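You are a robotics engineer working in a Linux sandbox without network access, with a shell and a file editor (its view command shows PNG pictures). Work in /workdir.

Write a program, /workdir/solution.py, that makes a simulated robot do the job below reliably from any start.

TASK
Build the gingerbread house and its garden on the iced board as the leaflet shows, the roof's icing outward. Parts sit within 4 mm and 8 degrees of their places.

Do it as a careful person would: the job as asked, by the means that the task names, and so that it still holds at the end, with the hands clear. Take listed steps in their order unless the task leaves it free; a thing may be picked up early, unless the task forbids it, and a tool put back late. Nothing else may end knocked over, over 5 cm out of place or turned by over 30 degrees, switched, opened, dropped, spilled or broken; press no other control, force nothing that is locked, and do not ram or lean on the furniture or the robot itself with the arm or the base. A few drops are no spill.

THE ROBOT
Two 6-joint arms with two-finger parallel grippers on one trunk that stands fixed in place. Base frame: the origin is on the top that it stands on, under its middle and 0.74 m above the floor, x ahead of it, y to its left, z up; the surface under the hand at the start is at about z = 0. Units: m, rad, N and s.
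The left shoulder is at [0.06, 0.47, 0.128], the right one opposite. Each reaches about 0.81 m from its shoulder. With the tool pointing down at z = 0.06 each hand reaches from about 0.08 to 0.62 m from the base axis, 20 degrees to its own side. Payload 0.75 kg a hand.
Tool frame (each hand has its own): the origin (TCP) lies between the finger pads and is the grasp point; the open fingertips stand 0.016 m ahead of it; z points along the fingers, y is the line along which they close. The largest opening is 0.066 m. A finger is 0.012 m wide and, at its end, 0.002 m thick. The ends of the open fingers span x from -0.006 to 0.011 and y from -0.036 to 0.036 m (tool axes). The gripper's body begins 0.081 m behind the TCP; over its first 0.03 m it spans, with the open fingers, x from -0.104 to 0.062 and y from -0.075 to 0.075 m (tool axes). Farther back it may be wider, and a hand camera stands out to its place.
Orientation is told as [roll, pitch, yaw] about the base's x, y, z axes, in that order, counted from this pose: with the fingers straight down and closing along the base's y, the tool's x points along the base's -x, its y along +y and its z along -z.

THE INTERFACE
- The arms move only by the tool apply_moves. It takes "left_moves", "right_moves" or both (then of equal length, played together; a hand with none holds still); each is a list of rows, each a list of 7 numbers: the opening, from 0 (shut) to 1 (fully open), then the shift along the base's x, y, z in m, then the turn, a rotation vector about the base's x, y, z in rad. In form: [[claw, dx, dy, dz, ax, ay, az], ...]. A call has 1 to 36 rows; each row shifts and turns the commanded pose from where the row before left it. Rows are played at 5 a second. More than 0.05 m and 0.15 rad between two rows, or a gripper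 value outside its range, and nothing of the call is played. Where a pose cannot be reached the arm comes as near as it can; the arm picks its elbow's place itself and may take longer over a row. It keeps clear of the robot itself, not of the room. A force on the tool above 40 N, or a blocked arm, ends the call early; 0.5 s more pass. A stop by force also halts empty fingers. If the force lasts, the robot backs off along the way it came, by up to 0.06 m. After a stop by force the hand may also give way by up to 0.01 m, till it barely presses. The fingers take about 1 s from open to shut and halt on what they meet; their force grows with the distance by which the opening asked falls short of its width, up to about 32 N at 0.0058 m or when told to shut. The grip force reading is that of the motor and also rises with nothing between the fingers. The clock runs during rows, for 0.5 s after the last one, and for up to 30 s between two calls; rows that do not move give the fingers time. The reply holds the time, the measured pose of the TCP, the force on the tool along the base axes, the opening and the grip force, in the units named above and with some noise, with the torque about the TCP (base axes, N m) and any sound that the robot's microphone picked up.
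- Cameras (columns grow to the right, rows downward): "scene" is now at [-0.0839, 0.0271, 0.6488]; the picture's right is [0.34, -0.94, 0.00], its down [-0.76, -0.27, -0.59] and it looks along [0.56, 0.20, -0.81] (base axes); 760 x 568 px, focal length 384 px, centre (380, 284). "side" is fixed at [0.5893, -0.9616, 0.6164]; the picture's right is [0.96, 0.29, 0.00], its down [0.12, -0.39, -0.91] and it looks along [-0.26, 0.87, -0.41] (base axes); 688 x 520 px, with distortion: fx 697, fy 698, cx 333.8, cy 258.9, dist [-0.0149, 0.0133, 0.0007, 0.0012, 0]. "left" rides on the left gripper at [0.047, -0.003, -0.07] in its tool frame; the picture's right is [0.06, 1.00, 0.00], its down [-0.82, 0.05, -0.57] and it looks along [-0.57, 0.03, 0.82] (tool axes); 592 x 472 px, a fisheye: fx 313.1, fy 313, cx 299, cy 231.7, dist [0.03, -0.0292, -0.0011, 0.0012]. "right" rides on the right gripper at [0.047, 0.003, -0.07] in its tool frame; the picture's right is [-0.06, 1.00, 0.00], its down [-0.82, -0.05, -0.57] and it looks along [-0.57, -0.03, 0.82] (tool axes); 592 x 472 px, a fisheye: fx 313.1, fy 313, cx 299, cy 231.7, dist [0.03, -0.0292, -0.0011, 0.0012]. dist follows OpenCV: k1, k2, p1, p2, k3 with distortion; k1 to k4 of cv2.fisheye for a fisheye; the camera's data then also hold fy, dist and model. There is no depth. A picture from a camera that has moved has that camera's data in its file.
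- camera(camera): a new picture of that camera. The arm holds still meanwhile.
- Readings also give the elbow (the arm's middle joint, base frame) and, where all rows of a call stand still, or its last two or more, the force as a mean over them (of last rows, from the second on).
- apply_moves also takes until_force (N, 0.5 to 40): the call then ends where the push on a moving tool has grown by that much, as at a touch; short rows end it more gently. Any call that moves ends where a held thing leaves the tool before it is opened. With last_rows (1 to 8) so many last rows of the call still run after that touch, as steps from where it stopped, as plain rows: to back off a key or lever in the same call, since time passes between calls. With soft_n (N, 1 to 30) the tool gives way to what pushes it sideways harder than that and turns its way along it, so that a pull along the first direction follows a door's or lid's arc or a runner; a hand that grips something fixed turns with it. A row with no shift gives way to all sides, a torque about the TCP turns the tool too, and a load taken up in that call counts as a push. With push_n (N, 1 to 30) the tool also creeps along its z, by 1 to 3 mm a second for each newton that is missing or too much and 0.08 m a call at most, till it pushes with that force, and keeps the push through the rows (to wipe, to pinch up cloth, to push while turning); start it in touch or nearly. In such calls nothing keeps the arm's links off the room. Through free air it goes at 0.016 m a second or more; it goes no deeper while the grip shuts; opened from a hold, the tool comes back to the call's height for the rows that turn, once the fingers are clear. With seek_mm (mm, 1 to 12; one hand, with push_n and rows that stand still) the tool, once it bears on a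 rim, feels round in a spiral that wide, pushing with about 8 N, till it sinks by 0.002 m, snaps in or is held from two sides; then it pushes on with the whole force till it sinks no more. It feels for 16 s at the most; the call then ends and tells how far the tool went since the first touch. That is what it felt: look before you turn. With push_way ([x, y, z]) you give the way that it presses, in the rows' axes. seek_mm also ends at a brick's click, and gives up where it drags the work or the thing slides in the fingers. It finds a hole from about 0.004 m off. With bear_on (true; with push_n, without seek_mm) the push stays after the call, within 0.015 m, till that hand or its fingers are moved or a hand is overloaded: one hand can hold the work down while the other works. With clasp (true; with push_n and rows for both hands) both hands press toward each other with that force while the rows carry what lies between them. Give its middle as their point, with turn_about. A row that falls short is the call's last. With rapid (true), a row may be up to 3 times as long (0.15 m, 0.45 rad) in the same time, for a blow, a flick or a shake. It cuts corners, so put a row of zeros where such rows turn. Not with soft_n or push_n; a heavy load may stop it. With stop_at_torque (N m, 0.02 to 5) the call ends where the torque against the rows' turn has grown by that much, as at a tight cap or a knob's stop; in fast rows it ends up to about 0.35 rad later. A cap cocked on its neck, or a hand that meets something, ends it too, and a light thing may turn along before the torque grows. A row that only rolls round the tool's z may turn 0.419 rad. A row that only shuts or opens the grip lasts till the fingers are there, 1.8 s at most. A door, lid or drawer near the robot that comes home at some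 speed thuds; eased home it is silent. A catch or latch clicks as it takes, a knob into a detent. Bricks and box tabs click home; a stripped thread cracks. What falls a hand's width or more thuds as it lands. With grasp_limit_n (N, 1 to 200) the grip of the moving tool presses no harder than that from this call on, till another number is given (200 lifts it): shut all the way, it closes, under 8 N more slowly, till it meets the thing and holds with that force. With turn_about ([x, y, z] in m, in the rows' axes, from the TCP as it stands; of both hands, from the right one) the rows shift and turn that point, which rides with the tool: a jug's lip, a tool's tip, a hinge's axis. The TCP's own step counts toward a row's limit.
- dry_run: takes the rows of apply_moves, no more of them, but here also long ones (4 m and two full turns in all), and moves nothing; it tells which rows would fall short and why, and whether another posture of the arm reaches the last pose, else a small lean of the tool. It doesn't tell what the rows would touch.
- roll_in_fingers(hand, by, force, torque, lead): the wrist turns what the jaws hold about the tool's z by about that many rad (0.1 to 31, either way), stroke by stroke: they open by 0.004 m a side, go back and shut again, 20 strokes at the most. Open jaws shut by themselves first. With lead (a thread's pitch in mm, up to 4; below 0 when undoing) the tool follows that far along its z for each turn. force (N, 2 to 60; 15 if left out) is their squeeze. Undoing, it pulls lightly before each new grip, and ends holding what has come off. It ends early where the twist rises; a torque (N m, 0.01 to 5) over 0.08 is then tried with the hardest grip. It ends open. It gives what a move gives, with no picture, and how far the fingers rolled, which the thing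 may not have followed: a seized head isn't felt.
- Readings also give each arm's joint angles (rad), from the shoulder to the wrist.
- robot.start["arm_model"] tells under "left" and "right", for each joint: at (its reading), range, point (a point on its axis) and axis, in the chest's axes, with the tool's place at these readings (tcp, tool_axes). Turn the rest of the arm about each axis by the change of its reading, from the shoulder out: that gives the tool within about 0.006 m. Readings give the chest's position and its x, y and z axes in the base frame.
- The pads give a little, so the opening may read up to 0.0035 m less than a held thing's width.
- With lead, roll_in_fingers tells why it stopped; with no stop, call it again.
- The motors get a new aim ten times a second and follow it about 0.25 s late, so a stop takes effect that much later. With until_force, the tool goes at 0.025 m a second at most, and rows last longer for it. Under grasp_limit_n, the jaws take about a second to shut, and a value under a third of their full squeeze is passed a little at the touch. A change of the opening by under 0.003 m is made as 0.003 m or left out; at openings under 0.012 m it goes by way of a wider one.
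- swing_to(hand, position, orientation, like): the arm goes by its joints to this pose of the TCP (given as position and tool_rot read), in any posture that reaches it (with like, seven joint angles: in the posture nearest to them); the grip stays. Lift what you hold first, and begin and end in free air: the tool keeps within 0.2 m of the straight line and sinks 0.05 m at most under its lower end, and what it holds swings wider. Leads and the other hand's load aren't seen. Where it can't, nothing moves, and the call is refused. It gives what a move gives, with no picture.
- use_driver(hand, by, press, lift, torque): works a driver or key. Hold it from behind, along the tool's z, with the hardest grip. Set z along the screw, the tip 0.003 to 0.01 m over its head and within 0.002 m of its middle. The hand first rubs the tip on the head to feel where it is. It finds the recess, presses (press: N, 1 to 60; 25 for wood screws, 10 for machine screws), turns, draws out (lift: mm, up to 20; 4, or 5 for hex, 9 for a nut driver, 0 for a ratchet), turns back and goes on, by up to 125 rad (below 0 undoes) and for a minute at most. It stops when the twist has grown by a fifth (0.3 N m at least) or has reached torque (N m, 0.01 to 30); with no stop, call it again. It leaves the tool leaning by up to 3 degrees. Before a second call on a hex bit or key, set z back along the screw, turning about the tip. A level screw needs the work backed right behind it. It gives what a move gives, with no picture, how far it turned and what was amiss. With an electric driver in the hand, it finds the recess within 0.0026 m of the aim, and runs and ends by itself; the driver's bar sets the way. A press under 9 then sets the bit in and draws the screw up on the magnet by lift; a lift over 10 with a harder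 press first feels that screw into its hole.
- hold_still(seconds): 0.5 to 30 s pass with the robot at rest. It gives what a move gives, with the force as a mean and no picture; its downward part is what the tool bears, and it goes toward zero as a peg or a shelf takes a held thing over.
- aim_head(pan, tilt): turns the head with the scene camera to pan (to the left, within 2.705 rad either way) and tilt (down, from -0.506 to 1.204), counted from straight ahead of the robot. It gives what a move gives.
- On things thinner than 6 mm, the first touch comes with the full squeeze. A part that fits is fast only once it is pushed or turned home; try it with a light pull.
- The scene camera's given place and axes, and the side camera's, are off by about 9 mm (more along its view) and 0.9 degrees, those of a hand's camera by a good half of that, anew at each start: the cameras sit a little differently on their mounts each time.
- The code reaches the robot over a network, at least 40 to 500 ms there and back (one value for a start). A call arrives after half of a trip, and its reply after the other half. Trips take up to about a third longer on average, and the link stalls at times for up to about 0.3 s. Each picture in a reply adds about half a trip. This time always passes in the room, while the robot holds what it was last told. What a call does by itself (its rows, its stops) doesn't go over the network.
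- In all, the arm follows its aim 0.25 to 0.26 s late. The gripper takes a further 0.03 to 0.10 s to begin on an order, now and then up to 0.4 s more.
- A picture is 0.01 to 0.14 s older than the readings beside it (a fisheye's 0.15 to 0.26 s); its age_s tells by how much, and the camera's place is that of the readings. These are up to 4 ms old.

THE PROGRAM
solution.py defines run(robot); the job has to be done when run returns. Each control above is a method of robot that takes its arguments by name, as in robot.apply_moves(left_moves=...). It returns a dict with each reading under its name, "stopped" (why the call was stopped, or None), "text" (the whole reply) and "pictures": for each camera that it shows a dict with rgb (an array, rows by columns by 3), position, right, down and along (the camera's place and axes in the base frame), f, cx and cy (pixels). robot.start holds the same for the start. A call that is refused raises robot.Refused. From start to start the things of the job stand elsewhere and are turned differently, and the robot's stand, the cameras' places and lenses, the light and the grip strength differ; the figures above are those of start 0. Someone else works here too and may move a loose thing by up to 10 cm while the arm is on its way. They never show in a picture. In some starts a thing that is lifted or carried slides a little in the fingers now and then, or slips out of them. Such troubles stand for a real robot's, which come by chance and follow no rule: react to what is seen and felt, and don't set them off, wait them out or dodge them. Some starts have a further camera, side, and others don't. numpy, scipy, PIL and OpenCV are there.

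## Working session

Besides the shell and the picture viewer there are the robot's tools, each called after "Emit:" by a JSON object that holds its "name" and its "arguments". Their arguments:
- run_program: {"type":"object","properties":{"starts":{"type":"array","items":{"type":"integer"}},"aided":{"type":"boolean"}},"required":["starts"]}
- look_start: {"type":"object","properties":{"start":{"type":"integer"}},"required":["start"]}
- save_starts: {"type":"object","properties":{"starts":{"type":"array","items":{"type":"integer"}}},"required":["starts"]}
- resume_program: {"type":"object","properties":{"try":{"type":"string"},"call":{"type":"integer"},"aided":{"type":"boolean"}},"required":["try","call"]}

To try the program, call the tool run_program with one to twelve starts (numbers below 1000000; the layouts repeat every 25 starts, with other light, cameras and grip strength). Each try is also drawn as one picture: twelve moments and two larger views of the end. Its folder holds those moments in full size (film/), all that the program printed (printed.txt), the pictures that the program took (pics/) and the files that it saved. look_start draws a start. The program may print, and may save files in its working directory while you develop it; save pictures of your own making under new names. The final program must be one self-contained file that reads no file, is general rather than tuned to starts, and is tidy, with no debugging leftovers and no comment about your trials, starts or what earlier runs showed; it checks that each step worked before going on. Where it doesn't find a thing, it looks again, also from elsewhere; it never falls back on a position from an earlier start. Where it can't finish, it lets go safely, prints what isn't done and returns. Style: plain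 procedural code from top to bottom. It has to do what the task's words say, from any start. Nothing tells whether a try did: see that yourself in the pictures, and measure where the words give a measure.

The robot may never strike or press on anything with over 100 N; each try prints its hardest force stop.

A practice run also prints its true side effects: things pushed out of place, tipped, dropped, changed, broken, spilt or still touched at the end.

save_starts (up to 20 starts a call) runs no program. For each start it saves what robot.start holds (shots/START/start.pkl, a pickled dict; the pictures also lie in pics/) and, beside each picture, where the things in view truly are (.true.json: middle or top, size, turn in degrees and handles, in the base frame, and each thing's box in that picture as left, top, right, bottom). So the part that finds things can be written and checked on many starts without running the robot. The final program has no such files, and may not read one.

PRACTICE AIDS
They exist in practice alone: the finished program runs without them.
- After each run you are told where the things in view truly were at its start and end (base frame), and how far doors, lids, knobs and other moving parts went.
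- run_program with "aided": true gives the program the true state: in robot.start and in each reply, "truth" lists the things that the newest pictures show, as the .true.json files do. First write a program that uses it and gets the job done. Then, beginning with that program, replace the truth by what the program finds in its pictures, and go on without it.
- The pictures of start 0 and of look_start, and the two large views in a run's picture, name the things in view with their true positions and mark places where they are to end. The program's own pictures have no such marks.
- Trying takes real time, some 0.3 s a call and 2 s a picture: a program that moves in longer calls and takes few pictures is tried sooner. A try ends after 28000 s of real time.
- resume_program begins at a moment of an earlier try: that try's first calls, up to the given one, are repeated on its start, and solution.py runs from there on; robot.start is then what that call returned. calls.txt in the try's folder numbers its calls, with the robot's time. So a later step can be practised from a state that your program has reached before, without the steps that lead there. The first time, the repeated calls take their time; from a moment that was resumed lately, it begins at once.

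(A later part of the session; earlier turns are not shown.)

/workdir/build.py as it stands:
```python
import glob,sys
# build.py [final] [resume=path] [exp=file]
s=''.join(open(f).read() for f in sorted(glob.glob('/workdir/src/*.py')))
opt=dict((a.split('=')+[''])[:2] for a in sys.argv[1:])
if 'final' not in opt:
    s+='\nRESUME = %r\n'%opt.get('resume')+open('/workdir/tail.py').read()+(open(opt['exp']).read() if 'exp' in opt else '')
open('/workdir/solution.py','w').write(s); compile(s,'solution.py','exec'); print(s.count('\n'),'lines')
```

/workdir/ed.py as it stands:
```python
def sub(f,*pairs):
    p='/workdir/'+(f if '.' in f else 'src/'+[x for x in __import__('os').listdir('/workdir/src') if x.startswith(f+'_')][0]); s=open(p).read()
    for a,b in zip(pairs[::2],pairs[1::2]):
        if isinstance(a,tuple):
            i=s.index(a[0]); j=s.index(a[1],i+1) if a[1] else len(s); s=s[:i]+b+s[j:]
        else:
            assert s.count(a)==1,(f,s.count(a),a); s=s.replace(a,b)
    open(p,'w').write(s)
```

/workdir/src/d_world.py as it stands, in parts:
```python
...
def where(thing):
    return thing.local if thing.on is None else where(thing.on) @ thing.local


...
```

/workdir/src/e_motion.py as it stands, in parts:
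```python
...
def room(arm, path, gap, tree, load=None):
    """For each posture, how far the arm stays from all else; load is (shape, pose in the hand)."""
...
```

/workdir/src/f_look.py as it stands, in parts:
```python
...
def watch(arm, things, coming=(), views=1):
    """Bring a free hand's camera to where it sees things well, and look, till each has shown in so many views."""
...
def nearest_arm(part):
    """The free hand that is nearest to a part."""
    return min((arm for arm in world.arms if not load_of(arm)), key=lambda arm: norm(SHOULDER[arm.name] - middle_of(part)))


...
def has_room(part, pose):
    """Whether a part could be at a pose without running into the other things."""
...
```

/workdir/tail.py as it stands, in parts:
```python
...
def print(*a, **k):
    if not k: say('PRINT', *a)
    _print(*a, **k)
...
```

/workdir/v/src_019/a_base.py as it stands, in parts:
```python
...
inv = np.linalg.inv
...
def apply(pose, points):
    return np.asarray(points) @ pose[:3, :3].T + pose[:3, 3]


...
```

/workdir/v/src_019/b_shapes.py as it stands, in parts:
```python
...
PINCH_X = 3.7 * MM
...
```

View /workdir/v/a.png

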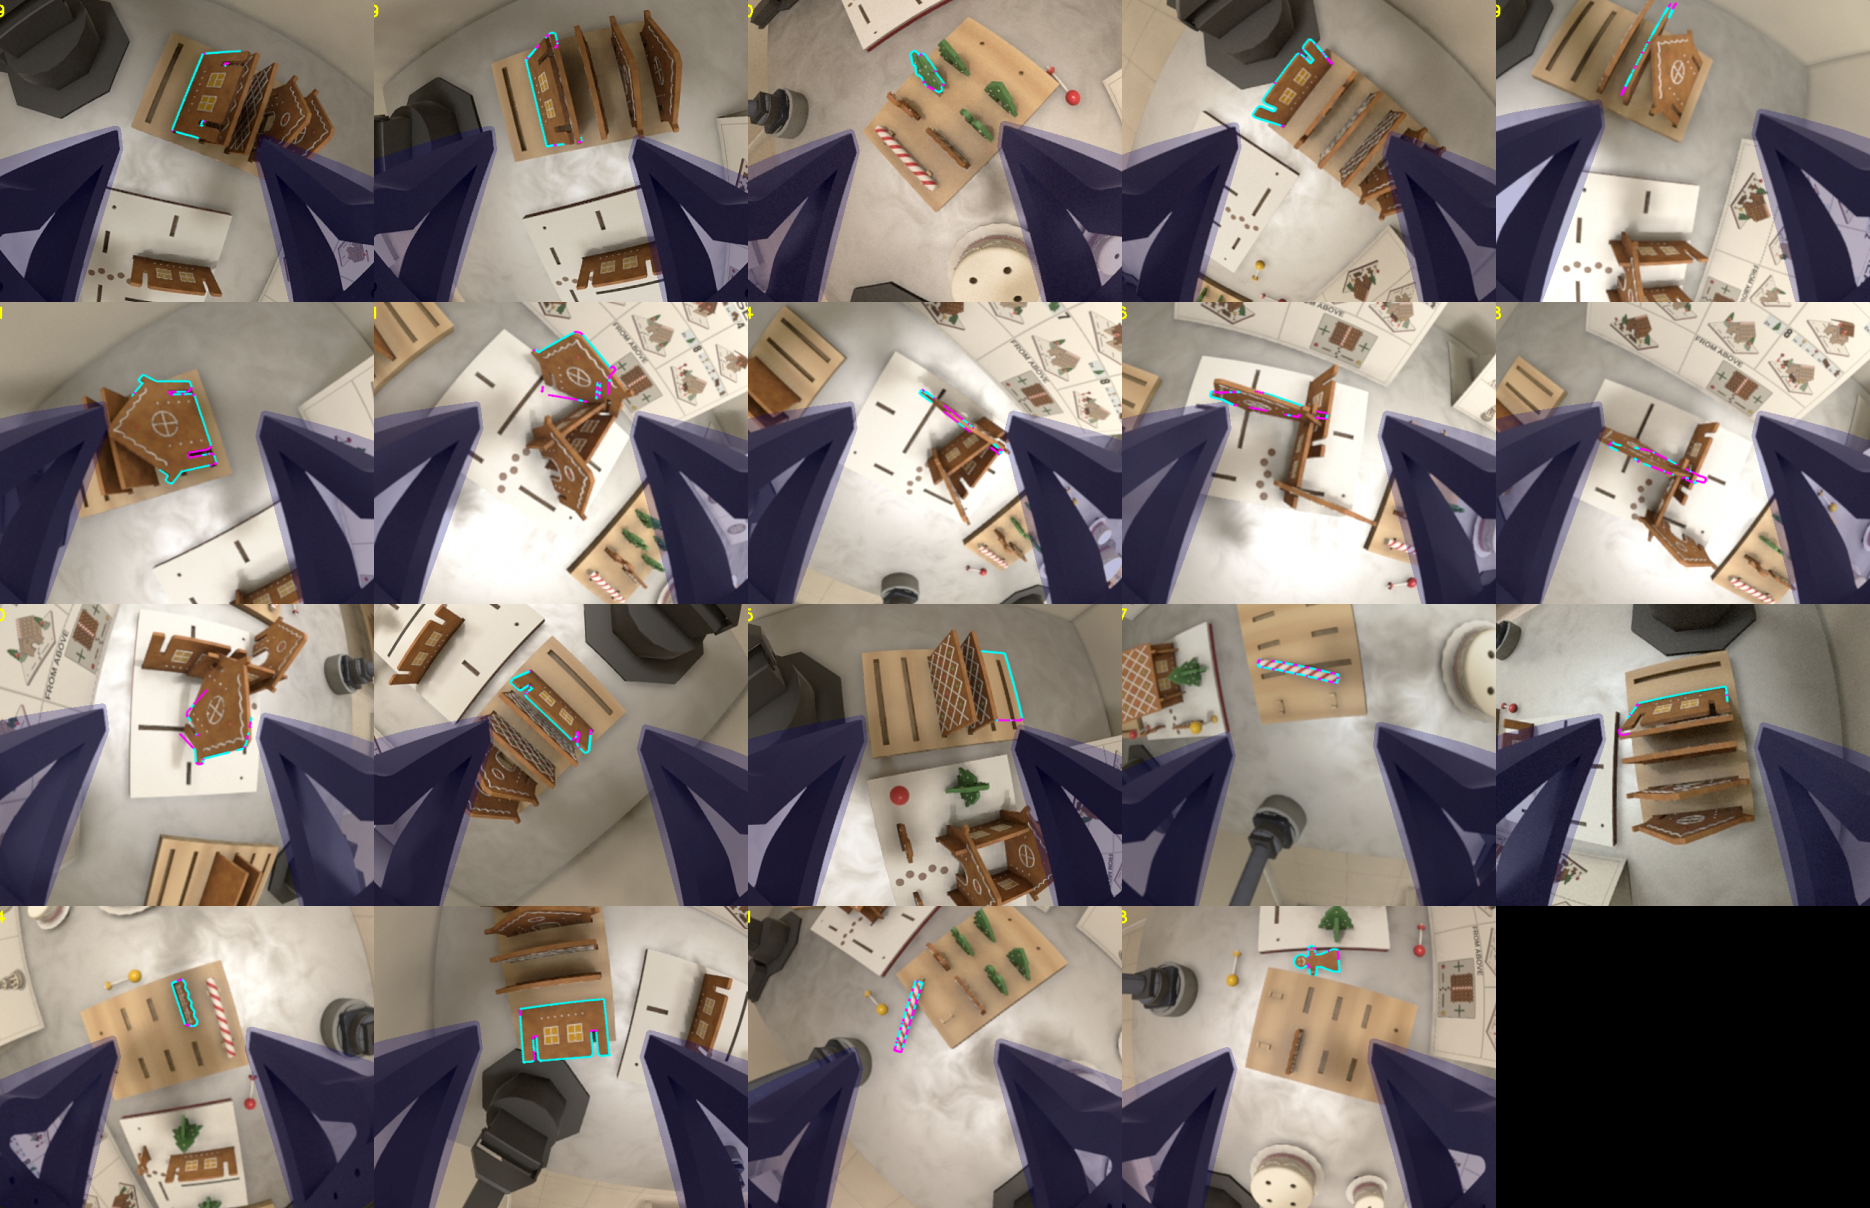

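```bash
cd /workdir && python3 - <<'EOF'
from ed import sub
sub('f',"part.lost = not (watch(nearest_arm(part), [part], views=2)[0] and has_room(part, where(part)))","part.lost = not watch(nearest_arm(part), [part], views=2)[0]")
sub('g','''def try_hold(arm, grip, pose, rise, tree, spare):
''','''def is_caught(tool, gap, tree):
    """Whether some of the scenery would be in or between the fingers' ends."""
    near = apply(inv(tool), tree.data[tree.query_ball_point(tool[:3, 3], 0.02 + gap / 2)])
    return (abs(near - (PINCH_X, 0, 0)) < (0.0055, gap / 2 + 0.002, 0.0145)).all(1).any()


def try_hold(arm, grip, pose, rise, tree, spare):
''','''    clear = -1 if path[-1] is None else room(arm, path, grip.gap, tree).min()
''','''    clear = -1 if path[-1] is None or is_caught(tool, grip.gap, tree) else room(arm, path, grip.gap, tree).min()
''')
EOF
python3 build.py resume=/workdir/runs/023_start1205/ck/255.pkl; cat tp.py | head -40
```

```text
2275 lines
from dv import *
import time
T=pickle.load(open('truth.pkl','rb'))
def layout(n):
    set_up(Fake(n)); world.floor=0; world.side_wall={6:.692,8:.692,11:.692,16:.746,12:.592}.get(n,.644)
    t=T[n]
    def g(name): return [shift(*x['centre'][:2])@turn('z',x['yaw']*DEG) for x in t if name in x['name']]
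    put(world.board,None,g('board')[0],NUDGE); put(world.rack,None,g('door')[0]@shift(y=-.06),NUDGE); put(world.tray,None,g('stick')[0]@shift(y=.095),NUDGE)
    for p,x in zip(world.parts[-2:],[x for x in t if x['name']=='lollipop']):
        a=(x['yaw']-90)*DEG; way=unit(np.r_[np.cos(a),np.sin(a),.09])
        put(p,None,from_axes(UP,way,np.array(x['centre'])-.034*way),NUDGE)
    add_thing('leaflet',LEAFLET,None,shift(.49,.16)@turn('z',-np.pi/2)); add_thing('leaflet',LEAFLET,None,shift(.55,-.33)@turn('z',-np.pi/2))
    for a in world.arms: note_joints(a,a.home)
if __name__=='__main__':
  for n in map(int,sys.argv[1:]):
    layout(n); out=[]; t0=time.time()
    for part in world.parts:
        if world.parts.index(part)<int(os.environ.get('FROM',0)): put(part,world.board,part.goal,IN_SLOT); continue
        try:
            starts=best_holds(part,[where(part)],.035,.08); s=''
            if not starts: starts=best_holds(part,[where(part)],.035,.02); s='~'
            while True:
                a,b,h=plan(part,starts,.12 if s in '~' else .02); s+=a.arm.name[0].upper()
                if b: s+=f'{a.cost:.0f}{b.cost:.0f}'; break
                starts=[Record(arm=a.arm.other,grip=Record(**{**vars(h.grip),'pose':h.grip.pose@PINCH@from_vector(RANDOM.normal(0,(.001,0,.001,0,.02,0)))@inv(PINCH)}),cost=0)]
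                if len(s)>4: s+='loop'; break
        except Trouble as e: s='X%d/%d'%(len(starts),len(best_holds(part,release_poses(part),part.entry+.02,.12)))
        out.append(s); put(part,world.board,part.goal,IN_SLOT)
    print(n,mm(where(world.board))[[0,1,5]],' '.join(out),f'{time.time()-t0:.0f}s',flush=True)
```

Emit:
{"name": "resume_program", "arguments": {"try": "023_start1205", "call": 255}}

```text
start 1205: the program ran to its end; ended at 1604 s after 451 calls; force stops 0; side effects: none; picture: runs/028_start1205/film.png
truly, at the start (base frame, m): iced house board middle [0.303, 0.161, 0.008], turned -86.0 degrees; gingerbread side wall middle [0.236, 0.464, 0.048], turned -93.0 degrees; gingerbread roof panel middle [0.316, 0.46, 0.05], turned -93.0 degrees; gingerbread door gable middle [0.396, 0.457, 0.07], turned -93.0 degrees; lower tree half middle [0.291, -0.119, 0.042], turned -68.0 degrees; pointed tree half middle [0.332, -0.102, 0.051], turned -68.0 degrees; gingerbread side wall middle [0.276, 0.462, 0.048], turned -93.0 degrees; gingerbread roof panel middle [0.356, 0.458, 0.05], turned -93.0 degrees; gingerbread window gable middle [0.436, 0.455, 0.07], turned -93.0 degrees; lower tree half middle [0.323, -0.197, 0.042], turned -68.0 degrees; pointed tree half middle [0.365, -0.18, 0.051], turned -68.0 degrees; gingerbread man middle [0.248, -0.135, 0.047], turned -68.0 degrees; gingerbread fence middle [0.279, -0.209, 0.034], turned -68.0 degrees; lollipop middle [0.457, -0.188, 0.009], turned 12.0 degrees; lollipop middle [0.437, 0.042, 0.009], turned 144.0 degrees; striped candy stick middle [0.219, -0.195, 0.03], turned -68.0 degrees
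truly, at the end (base frame, m): iced house board middle [0.303, 0.161, 0.008], turned -86.0 degrees; gingerbread side wall middle [0.332, 0.206, 0.048], turned 5.0 degrees; gingerbread roof panel middle [0.331, 0.197, 0.115], turned -175.0 degrees; gingerbread door gable middle [0.292, 0.16, 0.078], turned 95.0 degrees; lower tree half middle [0.315, 0.269, 0.037], turned -85.0 degrees; pointed tree half middle [0.314, 0.268, 0.054], turned 5.0 degrees; gingerbread side wall middle [0.339, 0.121, 0.048], turned 5.0 degrees; gingerbread roof panel middle [0.339, 0.13, 0.115], turned 5.0 degrees; gingerbread window gable middle [0.378, 0.167, 0.078], turned 95.0 degrees; lower tree half middle [0.331, 0.055, 0.037], turned 94.0 degrees; pointed tree half middle [0.331, 0.055, 0.054], turned 4.0 degrees; gingerbread man middle [0.223, 0.212, 0.043], turned -85.0 degrees; gingerbread fence middle [0.233, 0.098, 0.03], turned 95.0 degrees; lollipop middle [0.223, 0.27, 0.043], turned 80.0 degrees; lollipop middle [0.241, 0.034, 0.043], turned -16.0 degrees; striped candy stick middle [0.333, 0.163, 0.149], turned 5.0 degrees
candy stick: the left arm was stopped: stopped in row 10 (left hand): the held thing left the tool; the commanded pose is now the measured one
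candy stick: the left arm was stopped: stopped in row 11 (left hand): the held thing left the tool; the commanded pose is now the measured one
calls 706 real 1883 cpu 103 sim 1603.8
```

```bash
cd /workdir; ./lg 028_start1205 255 400 170 | grep -E 'CK|closed|REPLY|FALLEN|candy|RESULT' | head -70; grep -h -A14 "CK.*take candy" runs/023_*/log.txt | grep -E "CK.*take candy|closed" | cut -c1-120
```

```text
[255] === CK 255 take candy stick left grip [-3 0 33.2 0 60 0 ] cost 2.3 t 689
[259] sight 259l candy stick ok 73/0.61s2 71/0.59s2 73/0.61s2 72/0.60s2 [-0.1 -0.4 0 0 0 0 ] eye-19,0,-26
[262] sight 262l candy stick ok 89/0.74s2 [0.5 0 -0.1 0.1 0.1 0.1] eye-8,0,-6
[266] sight 266l candy stick ok 82/0.68s0 83/0.69s1 86/0.72s0 82/0.68s0 [0 0.1 0.1 0 0 0 ] eye-4,0,-5
[267] closed 0.0106 26.1
[268] REPLY stopped in row 10 (left hand): the held thing left the tool; the commanded pose is now the measured one []
[269] PRINT candy stick: the left arm was stopped: stopped in row 10 (left hand): the held thing left the tool; the commanded pose is now the measured one
[269] === CK 269 find_again candy stick on tray t 727
[271] sight 271r candy stick ok 75/0.62s3 76/0.63s3 78/0.65s3 81/0.70s23 [-0.8 -0.4 0 -0.1 0 -0.1] eye-26,5,20
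[271] === CK 271 take candy stick left grip [-3 0 33.2 0 60 0 ] cost 3.0 t 737
[274] sight 274l candy stick ok 88/0.73s11 [1.7 0.2 -0.7 0 0.1 0.1] eye-16,-2,-9
[277] sight 277l candy stick ok 84/0.70s2 85/0.71s2 85/0.71s2 85/0.71s2 [0.4 -0.2 -0.3 0.1 0 0.1] eye-7,0,-6
[282] sight 282l candy stick ok 75/0.62s1 76/0.63s4 75/0.62s4 77/0.64s5 [0.5 0 0 0 0.1 0.1] eye-4,0,-5
[283] closed 0.0106 26.2
[284] REPLY stopped in row 11 (left hand): the held thing left the tool; the commanded pose is now the measured one []
[285] PRINT candy stick: the left arm was stopped: stopped in row 11 (left hand): the held thing left the tool; the commanded pose is now the measured one
[285] === CK 285 find_again candy stick on tray t 775
[286] sight 286r candy stick ok 77/0.64s4 81/0.71s4 80/0.70s4 84/0.74s4 [-0.7 -0.6 0.1 -0.3 0 0 ] eye-26,5,20
[286] === CK 286 take candy stick left grip [-3 0 86.8 0 120 0 ] cost 2.6 t 782
[288] sight 288l candy stick ok 80/0.67s10 76/0.63s10 79/0.66s10 78/0.65s10 [1.2 0.5 0.8 0 0 -0.1] eye-15,0,20
[291] sight 291l candy stick ok 80/0.71s10 81/0.72s10 81/0.72s10 79/0.70s10 [0.7 0.2 1.1 0.2 -0.1 -0.1] eye-13,0,10
[296] sight 296l candy stick ok 67/0.68s1 69/0.70s1 69/0.70s1 72/0.73s1 [0.1 -0.1 0.1 0 0 0 ] eye-9,0,8
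[297] closed 0.0106 26.0
[298] === CK 298 set_down candy stick left q [-1.2 0 1.9 0.5 1.1 1.7] t 817
[301] sight 301r candy stick ok 68/0.73s4 [1.9 -0.8 1.3 -0.2 -0.9 -0.1] eye-6,39,14
[303] sight 303r candy stick ok 59/0.65s6 59/0.65s6 59/0.65s6 58/0.64s6 [-0.3 0.8 1.3 0.1 0.2 0.1] eye-5,35,1
[306] sight 306l candy stick ok 50/0.63s1 [0.1 0.2 -0.2 0.1 0 0 ] eye-9,0,8
[308] sight 308r candy stick ok 63/0.71s2 63/0.71s2 63/0.71s2 63/0.71s2 [-0.1 -0.1 -0.1 0 0 0 ] eye-8,35,1
[316] sight 316l candy stick NO 6/0.43s-1 28/0.26s-1 48/0.46s-1 9/0.45s-1 eye0,13,10
[317] sight 317r candy stick ok 53/0.80s2 [0 -0.5 1.5 0 -0.1 0 ] eye35,9,1
[319] sight 319l candy stick ok 29/0.71s6 70/0.60s11 53/0.46s-1 27/0.71s12 [-0.5 -1.2 0.6 -0.1 0.6 0 ] eye0,17,17
[319] RESULT candy stick [0 -1.9 -0.8] 0.6 true 
[319] === CK 319 take lower tree half left grip [0 0 27.9 0 150 0 ] cost 0.9 t 876
[332] closed 0.005 26.3
[333] === CK 333 set_down lower tree half left q [-0.4 0 2.4 -0.8 0.7 1.7] t 910
[364] RESULT lower tree half [-0.4 -0.7 0.5] 0.3 true 
[364] === CK 364 take lower tree half right grip [-1 0 31.8 178.5 0 23.5] cost 0.8 t 1038
[376] closed 0.0052 25.7
[377] === CK 377 set_down lower tree half right q [1 0.8 1 0.2 1.1 2.5] t 1074
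[255] === CK 255 take candy stick left grip [-3.   0.  33.2  0.  60.   0. ] cost 2.3 t 898
[268]    closed 0.0106 26.4
[248] === CK 248 take candy stick left grip [-3.4  0.  59.1  0.  75.   0. ] cost 1.5 t 913
[244] === CK 244 take candy stick left grip [-3.4  0.  34.1  0.  75.   0. ] cost 2.2 t 857
[259] === CK 259 take candy stick left grip [-3.4  0.  34.1  0.  75.   0. ] cost 2.3 t 888
[268]    closed 0.0107 33.0
[239] === CK 239 take candy stick left grip [-3.   0.  33.2  0.  60.   0. ] cost 2.2 t 879
[248]    closed 0.0106 33.1
[270] === CK 270 take candy stick left grip [-3.4  0.  34.1  0.  75.   0. ] cost 2.2 t 1003
[267] === CK 267 take candy stick left grip [-3.4  0.  34.1  0.  75.   0. ] cost 1.9 t 960
[277]    closed 0.0106 32.1
[267] === CK 267 take candy stick left grip [-3.5  0.  60.   0.  90.   0. ] cost 1.7 t 892
[256] === CK 256 take candy stick left grip [ -3.4   0.   60.9   0.  105.    0. ] cost 2.2 t 891
[265]    closed 0.0104 32.8
[258] === CK 258 take candy stick left grip [-3.5  0.  35.   0.  90.   0. ] cost 1.6 t 896
[253] === CK 253 take candy stick left grip [-3.5  0.  60.   0.  90.   0. ] cost 1.2 t 904
[271] === CK 271 take candy stick left grip [-3.5  0.  60.   0.  90.   0. ] cost 1.1 t 950
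[282]    closed 0.0106 33.2
[238] === CK 238 take candy stick left grip [-3.5  0.  35.   0.  90.   0. ] cost 1.2 t 929
[247]    closed 0.0107 24.1
[253] === CK 253 take candy stick left grip [-3.5  0.  60.   0.  90.   0. ] cost 0.8 t 916
[263]    closed 0.0105 24.4
```

```bash
cd /workdir && cp -r src /tmp/src_028 && (timeout 560 python3 tp.py 0 1 2 3 4 5 6 7 8 9 10 11 12 > tp_a2.txt 2>&1 &) ; timeout 560 python3 tp.py 13 14 15 16 17 18 19 20 21 22 23 24 > tp_b2.txt 2>&1; cat tp_a2.txt tp_b2.txt | cut -c1-150
```

```text
0 [227. 148.  93.] L00 L00 L00 L00 L00 L00 L21 R10 L22 R01 L22 L11 L11 L21 RL00 29s
1 [327. 157. -88.] L00 L00 L00 L00 L00 L00 L21 L11 R11 L01 R11 L01 R11 RL00 RL00 30s
2 [289. 166. -89.] L00 L00 L00 L00 L00 L00 L21 L11 R11 L11 R11 L01 R11 R22 X0/26 44s
3 [333. 166. -89.] L00 L00 L00 L00 L00 L00 L21 L11 R11 L11 R12 L11 R11 L21 L42 27s
4 [261. 147. -19.] L11 L00 L00 L00 L00 L00 L21 L11 RLRL01 L11 R11 L01 RL01 L32 LR01 34s
5 [303. 161. -86.] L00 L00 L00 L00 L00 L00 L32 L11 R10 L01 R11 L11 R11 RL00 RL00 29s
6 [ 241.  242. -179.] L00 L00 L00 L00 L00 L00 L21 L10 RLRL01 L01 L12 L01 RLRLRloop L32 RL00 56s
7 [271. 187. 169.] L21 L00 L00 L00 L00 L00 L22 L11 RLRL01 L01 R11 L11 L12 L32 L22 28s
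8 [345. 188. -92.] L00 L00 L00 L00 L00 L00 L11 L11 R11 L01 L12 L01 L11 R21 L22 26s
9 [330. 137. -90.] L00 L00 L00 L00 L00 L00 L21 L11 R10 L11 R11 L01 R11 L22 RL00 30s
10 [302. 170.  12.] L21 L00 L00 L00 L00 L00 L21 L11 RLRL01 L11 RL01 L11 L11 R32 RL00 29s
11 [300. 208.   5.] L21 L00 L00 L00 L00 L00 L11 L11 L11 L01 L11 L01 L11 R22 R21 19s
13 [173. 163.  93.] L11 L00 L00 L00 L00 L00 L21 R10 RLRL01 R01 L11 R11 L11 RL00 L21 35s
14 [313. 172. -88.] L00 L00 L00 L00 L00 L00 L21 L11 R11 L12 R12 L11 R11 X0/50 RL00 50s
15 [338. 135. -89.] L00 L00 L00 L00 L00 L00 L21 L11 R10 L11 R11 L01 R11 R21 RL00 31s
16 [292. 243. -86.] L00 L00 L00 L00 L00 L00 L11 L11 L11 L01 L01 L01 R12 LR01 RL00 29s
17 [292. 142. -88.] L00 L00 L00 L00 L00 L00 L21 L11 R10 L01 R01 L01 R11 X0/39 RL00 50s
18 [253. 166. -23.] L10 L00 L00 L00 L00 L00 L11 L11 L11 L11 R12 L01 L11 RL00 RL00 27s
19 [359. 143. -88.] L11 L00 L00 L00 L00 L00 L21 L11 R11 L12 R11 L11 R11 R32 RL01 25s
20 [249. 161. 170.] L10 L00 L00 L00 L00 L00 R21 L11 RLRL01 L11 R11 L01 L11 LRL00 RL01 36s
21 [283. 221. -90.] L20 L00 L00 L00 L00 L00 L11 L11 R11 L11 L12 L01 L11 R21 LRL00 35s
22 [342. 205.  86.] L11 L00 L00 L00 L00 L00 L11 L10 L11 L01 L11 L01 L11 RL00 R23 28s
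23 [193. 172.  90.] L00 L00 L00 L00 L00 L00 L11 R10 L11 L01 L11 L01 L11 RL00 L21 28s
24 [266. 199. -87.] L11 L00 L00 L00 L00 L00 L11 L11 R11 L01 L12 L01 L11 LR00 L33 31s
```

```bash
cd /workdir && cat src/*.py > /tmp/all.py && python3 - <<'EOF'
import ast,re,collections
s=open('/tmp/all.py').read(); t=ast.parse(s)
names=collections.Counter(n.id for n in ast.walk(t) if isinstance(n,ast.Name) and isinstance(n.ctx,ast.Load))
defs=[n.name for n in t.body if isinstance(n,(ast.FunctionDef,ast.ClassDef))]+[x.id for n in t.body if isinstance(n,ast.Assign) for tt in n.targets for x in ast.walk(tt) if isinstance(x,ast.Name)]
print('unused',[d for d in defs if not names[d]]); print('dups',[d for d,c in collections.Counter(defs).items() if c>1])
for f in ast.walk(t):
    if isinstance(f,ast.FunctionDef):
        st={n.id for n in ast.walk(f) if isinstance(n,ast.Name) and isinstance(n.ctx,ast.Store)}|{a.arg for a in f.args.args}
        ld={n.id for n in ast.walk(f) if isinstance(n,ast.Name) and isinstance(n.ctx,ast.Load)}
        if st-ld-{'_'}: print(f.name,'unused locals',st-ld-{'_'})
        sh=st&set(defs)
        if sh: print(f.name,'shadows',sh)
att=collections.Counter(n.attr for n in ast.walk(t) if isinstance(n,ast.Attribute) and isinstance(n.ctx,ast.Load))
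kw={k.arg for n in ast.walk(t) if isinstance(n,ast.Call) and getattr(n.func,'id','') in('Record','add_thing') for k in n.keywords}|{n.attr for n in ast.walk(t) if isinstance(n,ast.Attribute) and isinstance(n.ctx,ast.Store)}
print('unused fields',[k for k in kw if k and not att[k]])
L=s.split('\n'); print(len(L),'lines;',sum(len(l)>120 for l in L),'long')
EOF
grep -n '.\{121,\}' src/*.py
```

```text
unused []
dups []
inverse shadows {'reach'}
lathe shadows {'between', 'run'}
hits shadows {'run', 'reach'}
responses shadows {'reach'}
best_guess shadows {'centre', 'reach'}
fit shadows {'reach'}
standing_scores unused locals {'score'}
arm_surface unused locals {'wrist'}
gap_to_link shadows {'run'}
room shadows {'held'}
strain unused locals {'arm'}
show shadows {'board'}
nudge shadows {'board'}
unused fields ['swell', 'misfit', 'axes', 'found']
2119 lines; 16 long
src/b_shapes.py:133:    return prism(door + notch(43, 0, 37) + [(60, 0), (60, 50.5), (71, 66.6), (65.9, 71.7), (61, 66.8), (4.8, 123)], 6, "brown")
src/b_shapes.py:179:    ring = apply(from_axes((0.3, 0.9, 0.1), np.subtract(b, a), (0, 0, 0)), np.c_[np.cos(angles), np.sin(angles), 0 * angles])
src/b_shapes.py:190:FINGER_SECTIONS = np.array([(-70, -27, 28, 8, 30), (-55, -27, 28, 7, 30), (-42, -22, 20, 5.7, 26.5), (15.1, -1.6, 9, 0, 2.4)])
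src/d_world.py:169:    return [(other.shape, where(other), 3 * (other in world.parts), other.shape.cue == thing.shape.cue and other in world.parts)
src/e_motion.py:17:    return q if q is not None and np.minimum(q - arm.offsets - JOINT_LOW, JOINT_HIGH - q + arm.offsets).min() > spare else None
src/e_motion.py:61:    own = np.minimum(gap_to_link(far, elbows, wrists) - 0.02, gap_to_link(far, elbows, 0 * elbows + SHOULDER[arm.name]) - 0.06)
src/e_motion.py:142:    position, orientation, angles = (world.reply[f"{arm.name}_{key}"] for key in ("position", "tool_rot", "joint angles"))
src/f_look.py:47:    options = viewpoints(arm, middle, (0.13, 0.25), 0.1, coming) + viewpoints(arm, middle, (0.25, 0.42), 0.1, coming)[:20]
src/f_look.py:65:    return min((arm for arm in world.arms if not load_of(arm)), key=lambda arm: norm(SHOULDER[arm.name] - middle_of(part)))
src/g_plan.py:12:RIMS = {LOWER_TREE: (0, 8, 0, 32, 12), POINTED_TREE: (0, 2, 0, 32, 12), MAN: (0, 4, 0, 36, 12), FENCE: (0, 21.5, 90, 43, 12),
src/g_plan.py:40:            grips += make_grips(shape, shift(z=0.057) @ turn("y", angle * DEG) @ shift(z=-short), 0.022, 0.3 + 200 * short)
src/g_plan.py:147:                    zip((giver, giver, taker, taker), (tool, tool @ first.back, tool @ theirs, tool @ theirs @ second.back))]
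src/h_skills.py:55:    """Note that a part has left the fingers; from right over its first place or its goal, it may have fallen into that."""
src/h_skills.py:195:    return [goal @ shift(*signs * place * MM) @ corner @ turn("x", -leaning * lean) @ turn("y", cocking * cock) @ inv(corner)
src/h_skills.py:324:    end = apply(part.goal, (0, 0, part.shape.height / 2)) + off * (1, 0, 1) - way * (0.06 if part.shape is STICK else 0.062)
src/h_skills.py:330:        grip = Record(pose=shift(*(-way * (abs(off[1]) + 0.008))) @ tool, back=shift(z=-BACK), gap=0.0, cost=0.0, end=tool)
```

```bash
cd /workdir && cat tp_a.txt tp_b.txt | sort -n | grep -E 'RLR|loop|X' | cut -c1-150; ls -la tp_a.txt; python3 tp3.py 6 12 2>&1 | tail; cat tp3.py; grep -h "CK.*hand_over" runs/023_*/log.txt | wc -l; for d in runs/023_*; do echo $d $(grep "CK.*hand_over" $d/log.txt | awk '{print $6}' | uniq -c | tr -s ' \n' ' '); done
```

```text
4 [261. 147. -19.] L11 L00 L00 L00 L00 L00 L21 L11 RLRL01 L11 R11 L01 RL01 L32 LR01 41s
6 [ 241.  242. -179.] L00 L00 L00 L00 L00 L00 L21 L10 RLRL01 L01 L12 L01 RLRL08 L32 RL00 57s
7 [271. 187. 169.] L21 L00 L00 L00 L00 L00 L22 L11 RLRL01 L01 R11 L11 L12 L32 L22 30s
10 [302. 170.  12.] L21 L00 L00 L00 L00 L00 L21 L11 RLRL01 L11 RL02 L11 L11 R32 RL00 40s
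12 [255. 132.  -7.] L00 L00 L00 L00 L00 L00 L22 L11 RLRLRloop R11 R12 R01 RL01 ~LR01 LR01 51s
13 [173. 163.  93.] L11 L00 L00 L00 L00 L00 L21 R10 RLRL01 R01 L11 R11 L11 RL00 L21 38s
14 [313. 172. -88.] L00 L00 L00 L00 L00 L00 L21 L11 R11 L12 R12 L11 R11 X0/50 RL00 52s
20 [249. 161. 170.] L10 L00 L00 L00 L00 L00 R21 L11 RLRL01 L11 R11 L01 L11 LRL00 RL01 37s
-rw-r--r-- 1 agent agent 1122 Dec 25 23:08 tp_a.txt
[0]    R [  0.   0.  29. 180.   0.   0.]
[0]    RL [-6.  0.  8.  0. 76.  0.]
[0]    RLR [-23.   0.  10.   0. 121.   0.]
[0]    RLRL [ -3.  -0.  30. 179.   0.  21.]
[0]    RLRLR [-2.  0.  7.  0. 77.  0.]
[0]    RLRLRL [  -4.    0.   29. -179.   -0.   22.]
[0]    R [  0.   0.  29. 180.   0.   0.]
[0]    RL [-4.  0.  8.  0. 76.  0.]
[0]    RLR [-21.   0.  12. 155.   0.  91.]
[0]    RLRL [  -5.   -0.   29. -178.   -0.   24.]
from tp import *
n,k=map(int,sys.argv[1:3]); layout(n)
for p in world.parts[:k]: put(p,world.board,p.goal,IN_SLOT)
part=world.parts[k]
for sp in (.12,.048,.02):
    E=best_holds(part,release_poses(part),part.entry+.02,sp); say(sp,len(E),[(e.arm.name[0],mm(e.grip.pose@PINCH).round().tolist()) for e in E[:5]])
for rep in range(3):
    starts=best_holds(part,[where(part)],.035,.08); s=''
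    while len(s)<8:
        a,b,h=plan(part,starts,.1 if not s else .02); s+=a.arm.name[0].upper(); say('  ',s,mm(a.grip.pose@PINCH).round())
        if b: break
        starts=[Record(arm=a.arm.other,grip=Record(**{**vars(h.grip),'pose':h.grip.pose@PINCH@from_vector(RANDOM.normal(0,(.001,0,.001,0,.02,0)))@inv(PINCH)}),cost=0)]
32
runs/023_start1205 3 red
runs/023_start1306 3 lower 1 yellow 2 red
runs/023_start138 3 lower 1 red
runs/023_start1407 3 lower
runs/023_start1510 4 lower 1 pointed 1 yellow
runs/023_start1614 4 red
runs/023_start1718 1 red
runs/023_start244 1 yellow 1 red
runs/023_start346 1 yellow
runs/023_start447 1 yellow 1 red
runs/023_start548
runs/023_start649
```

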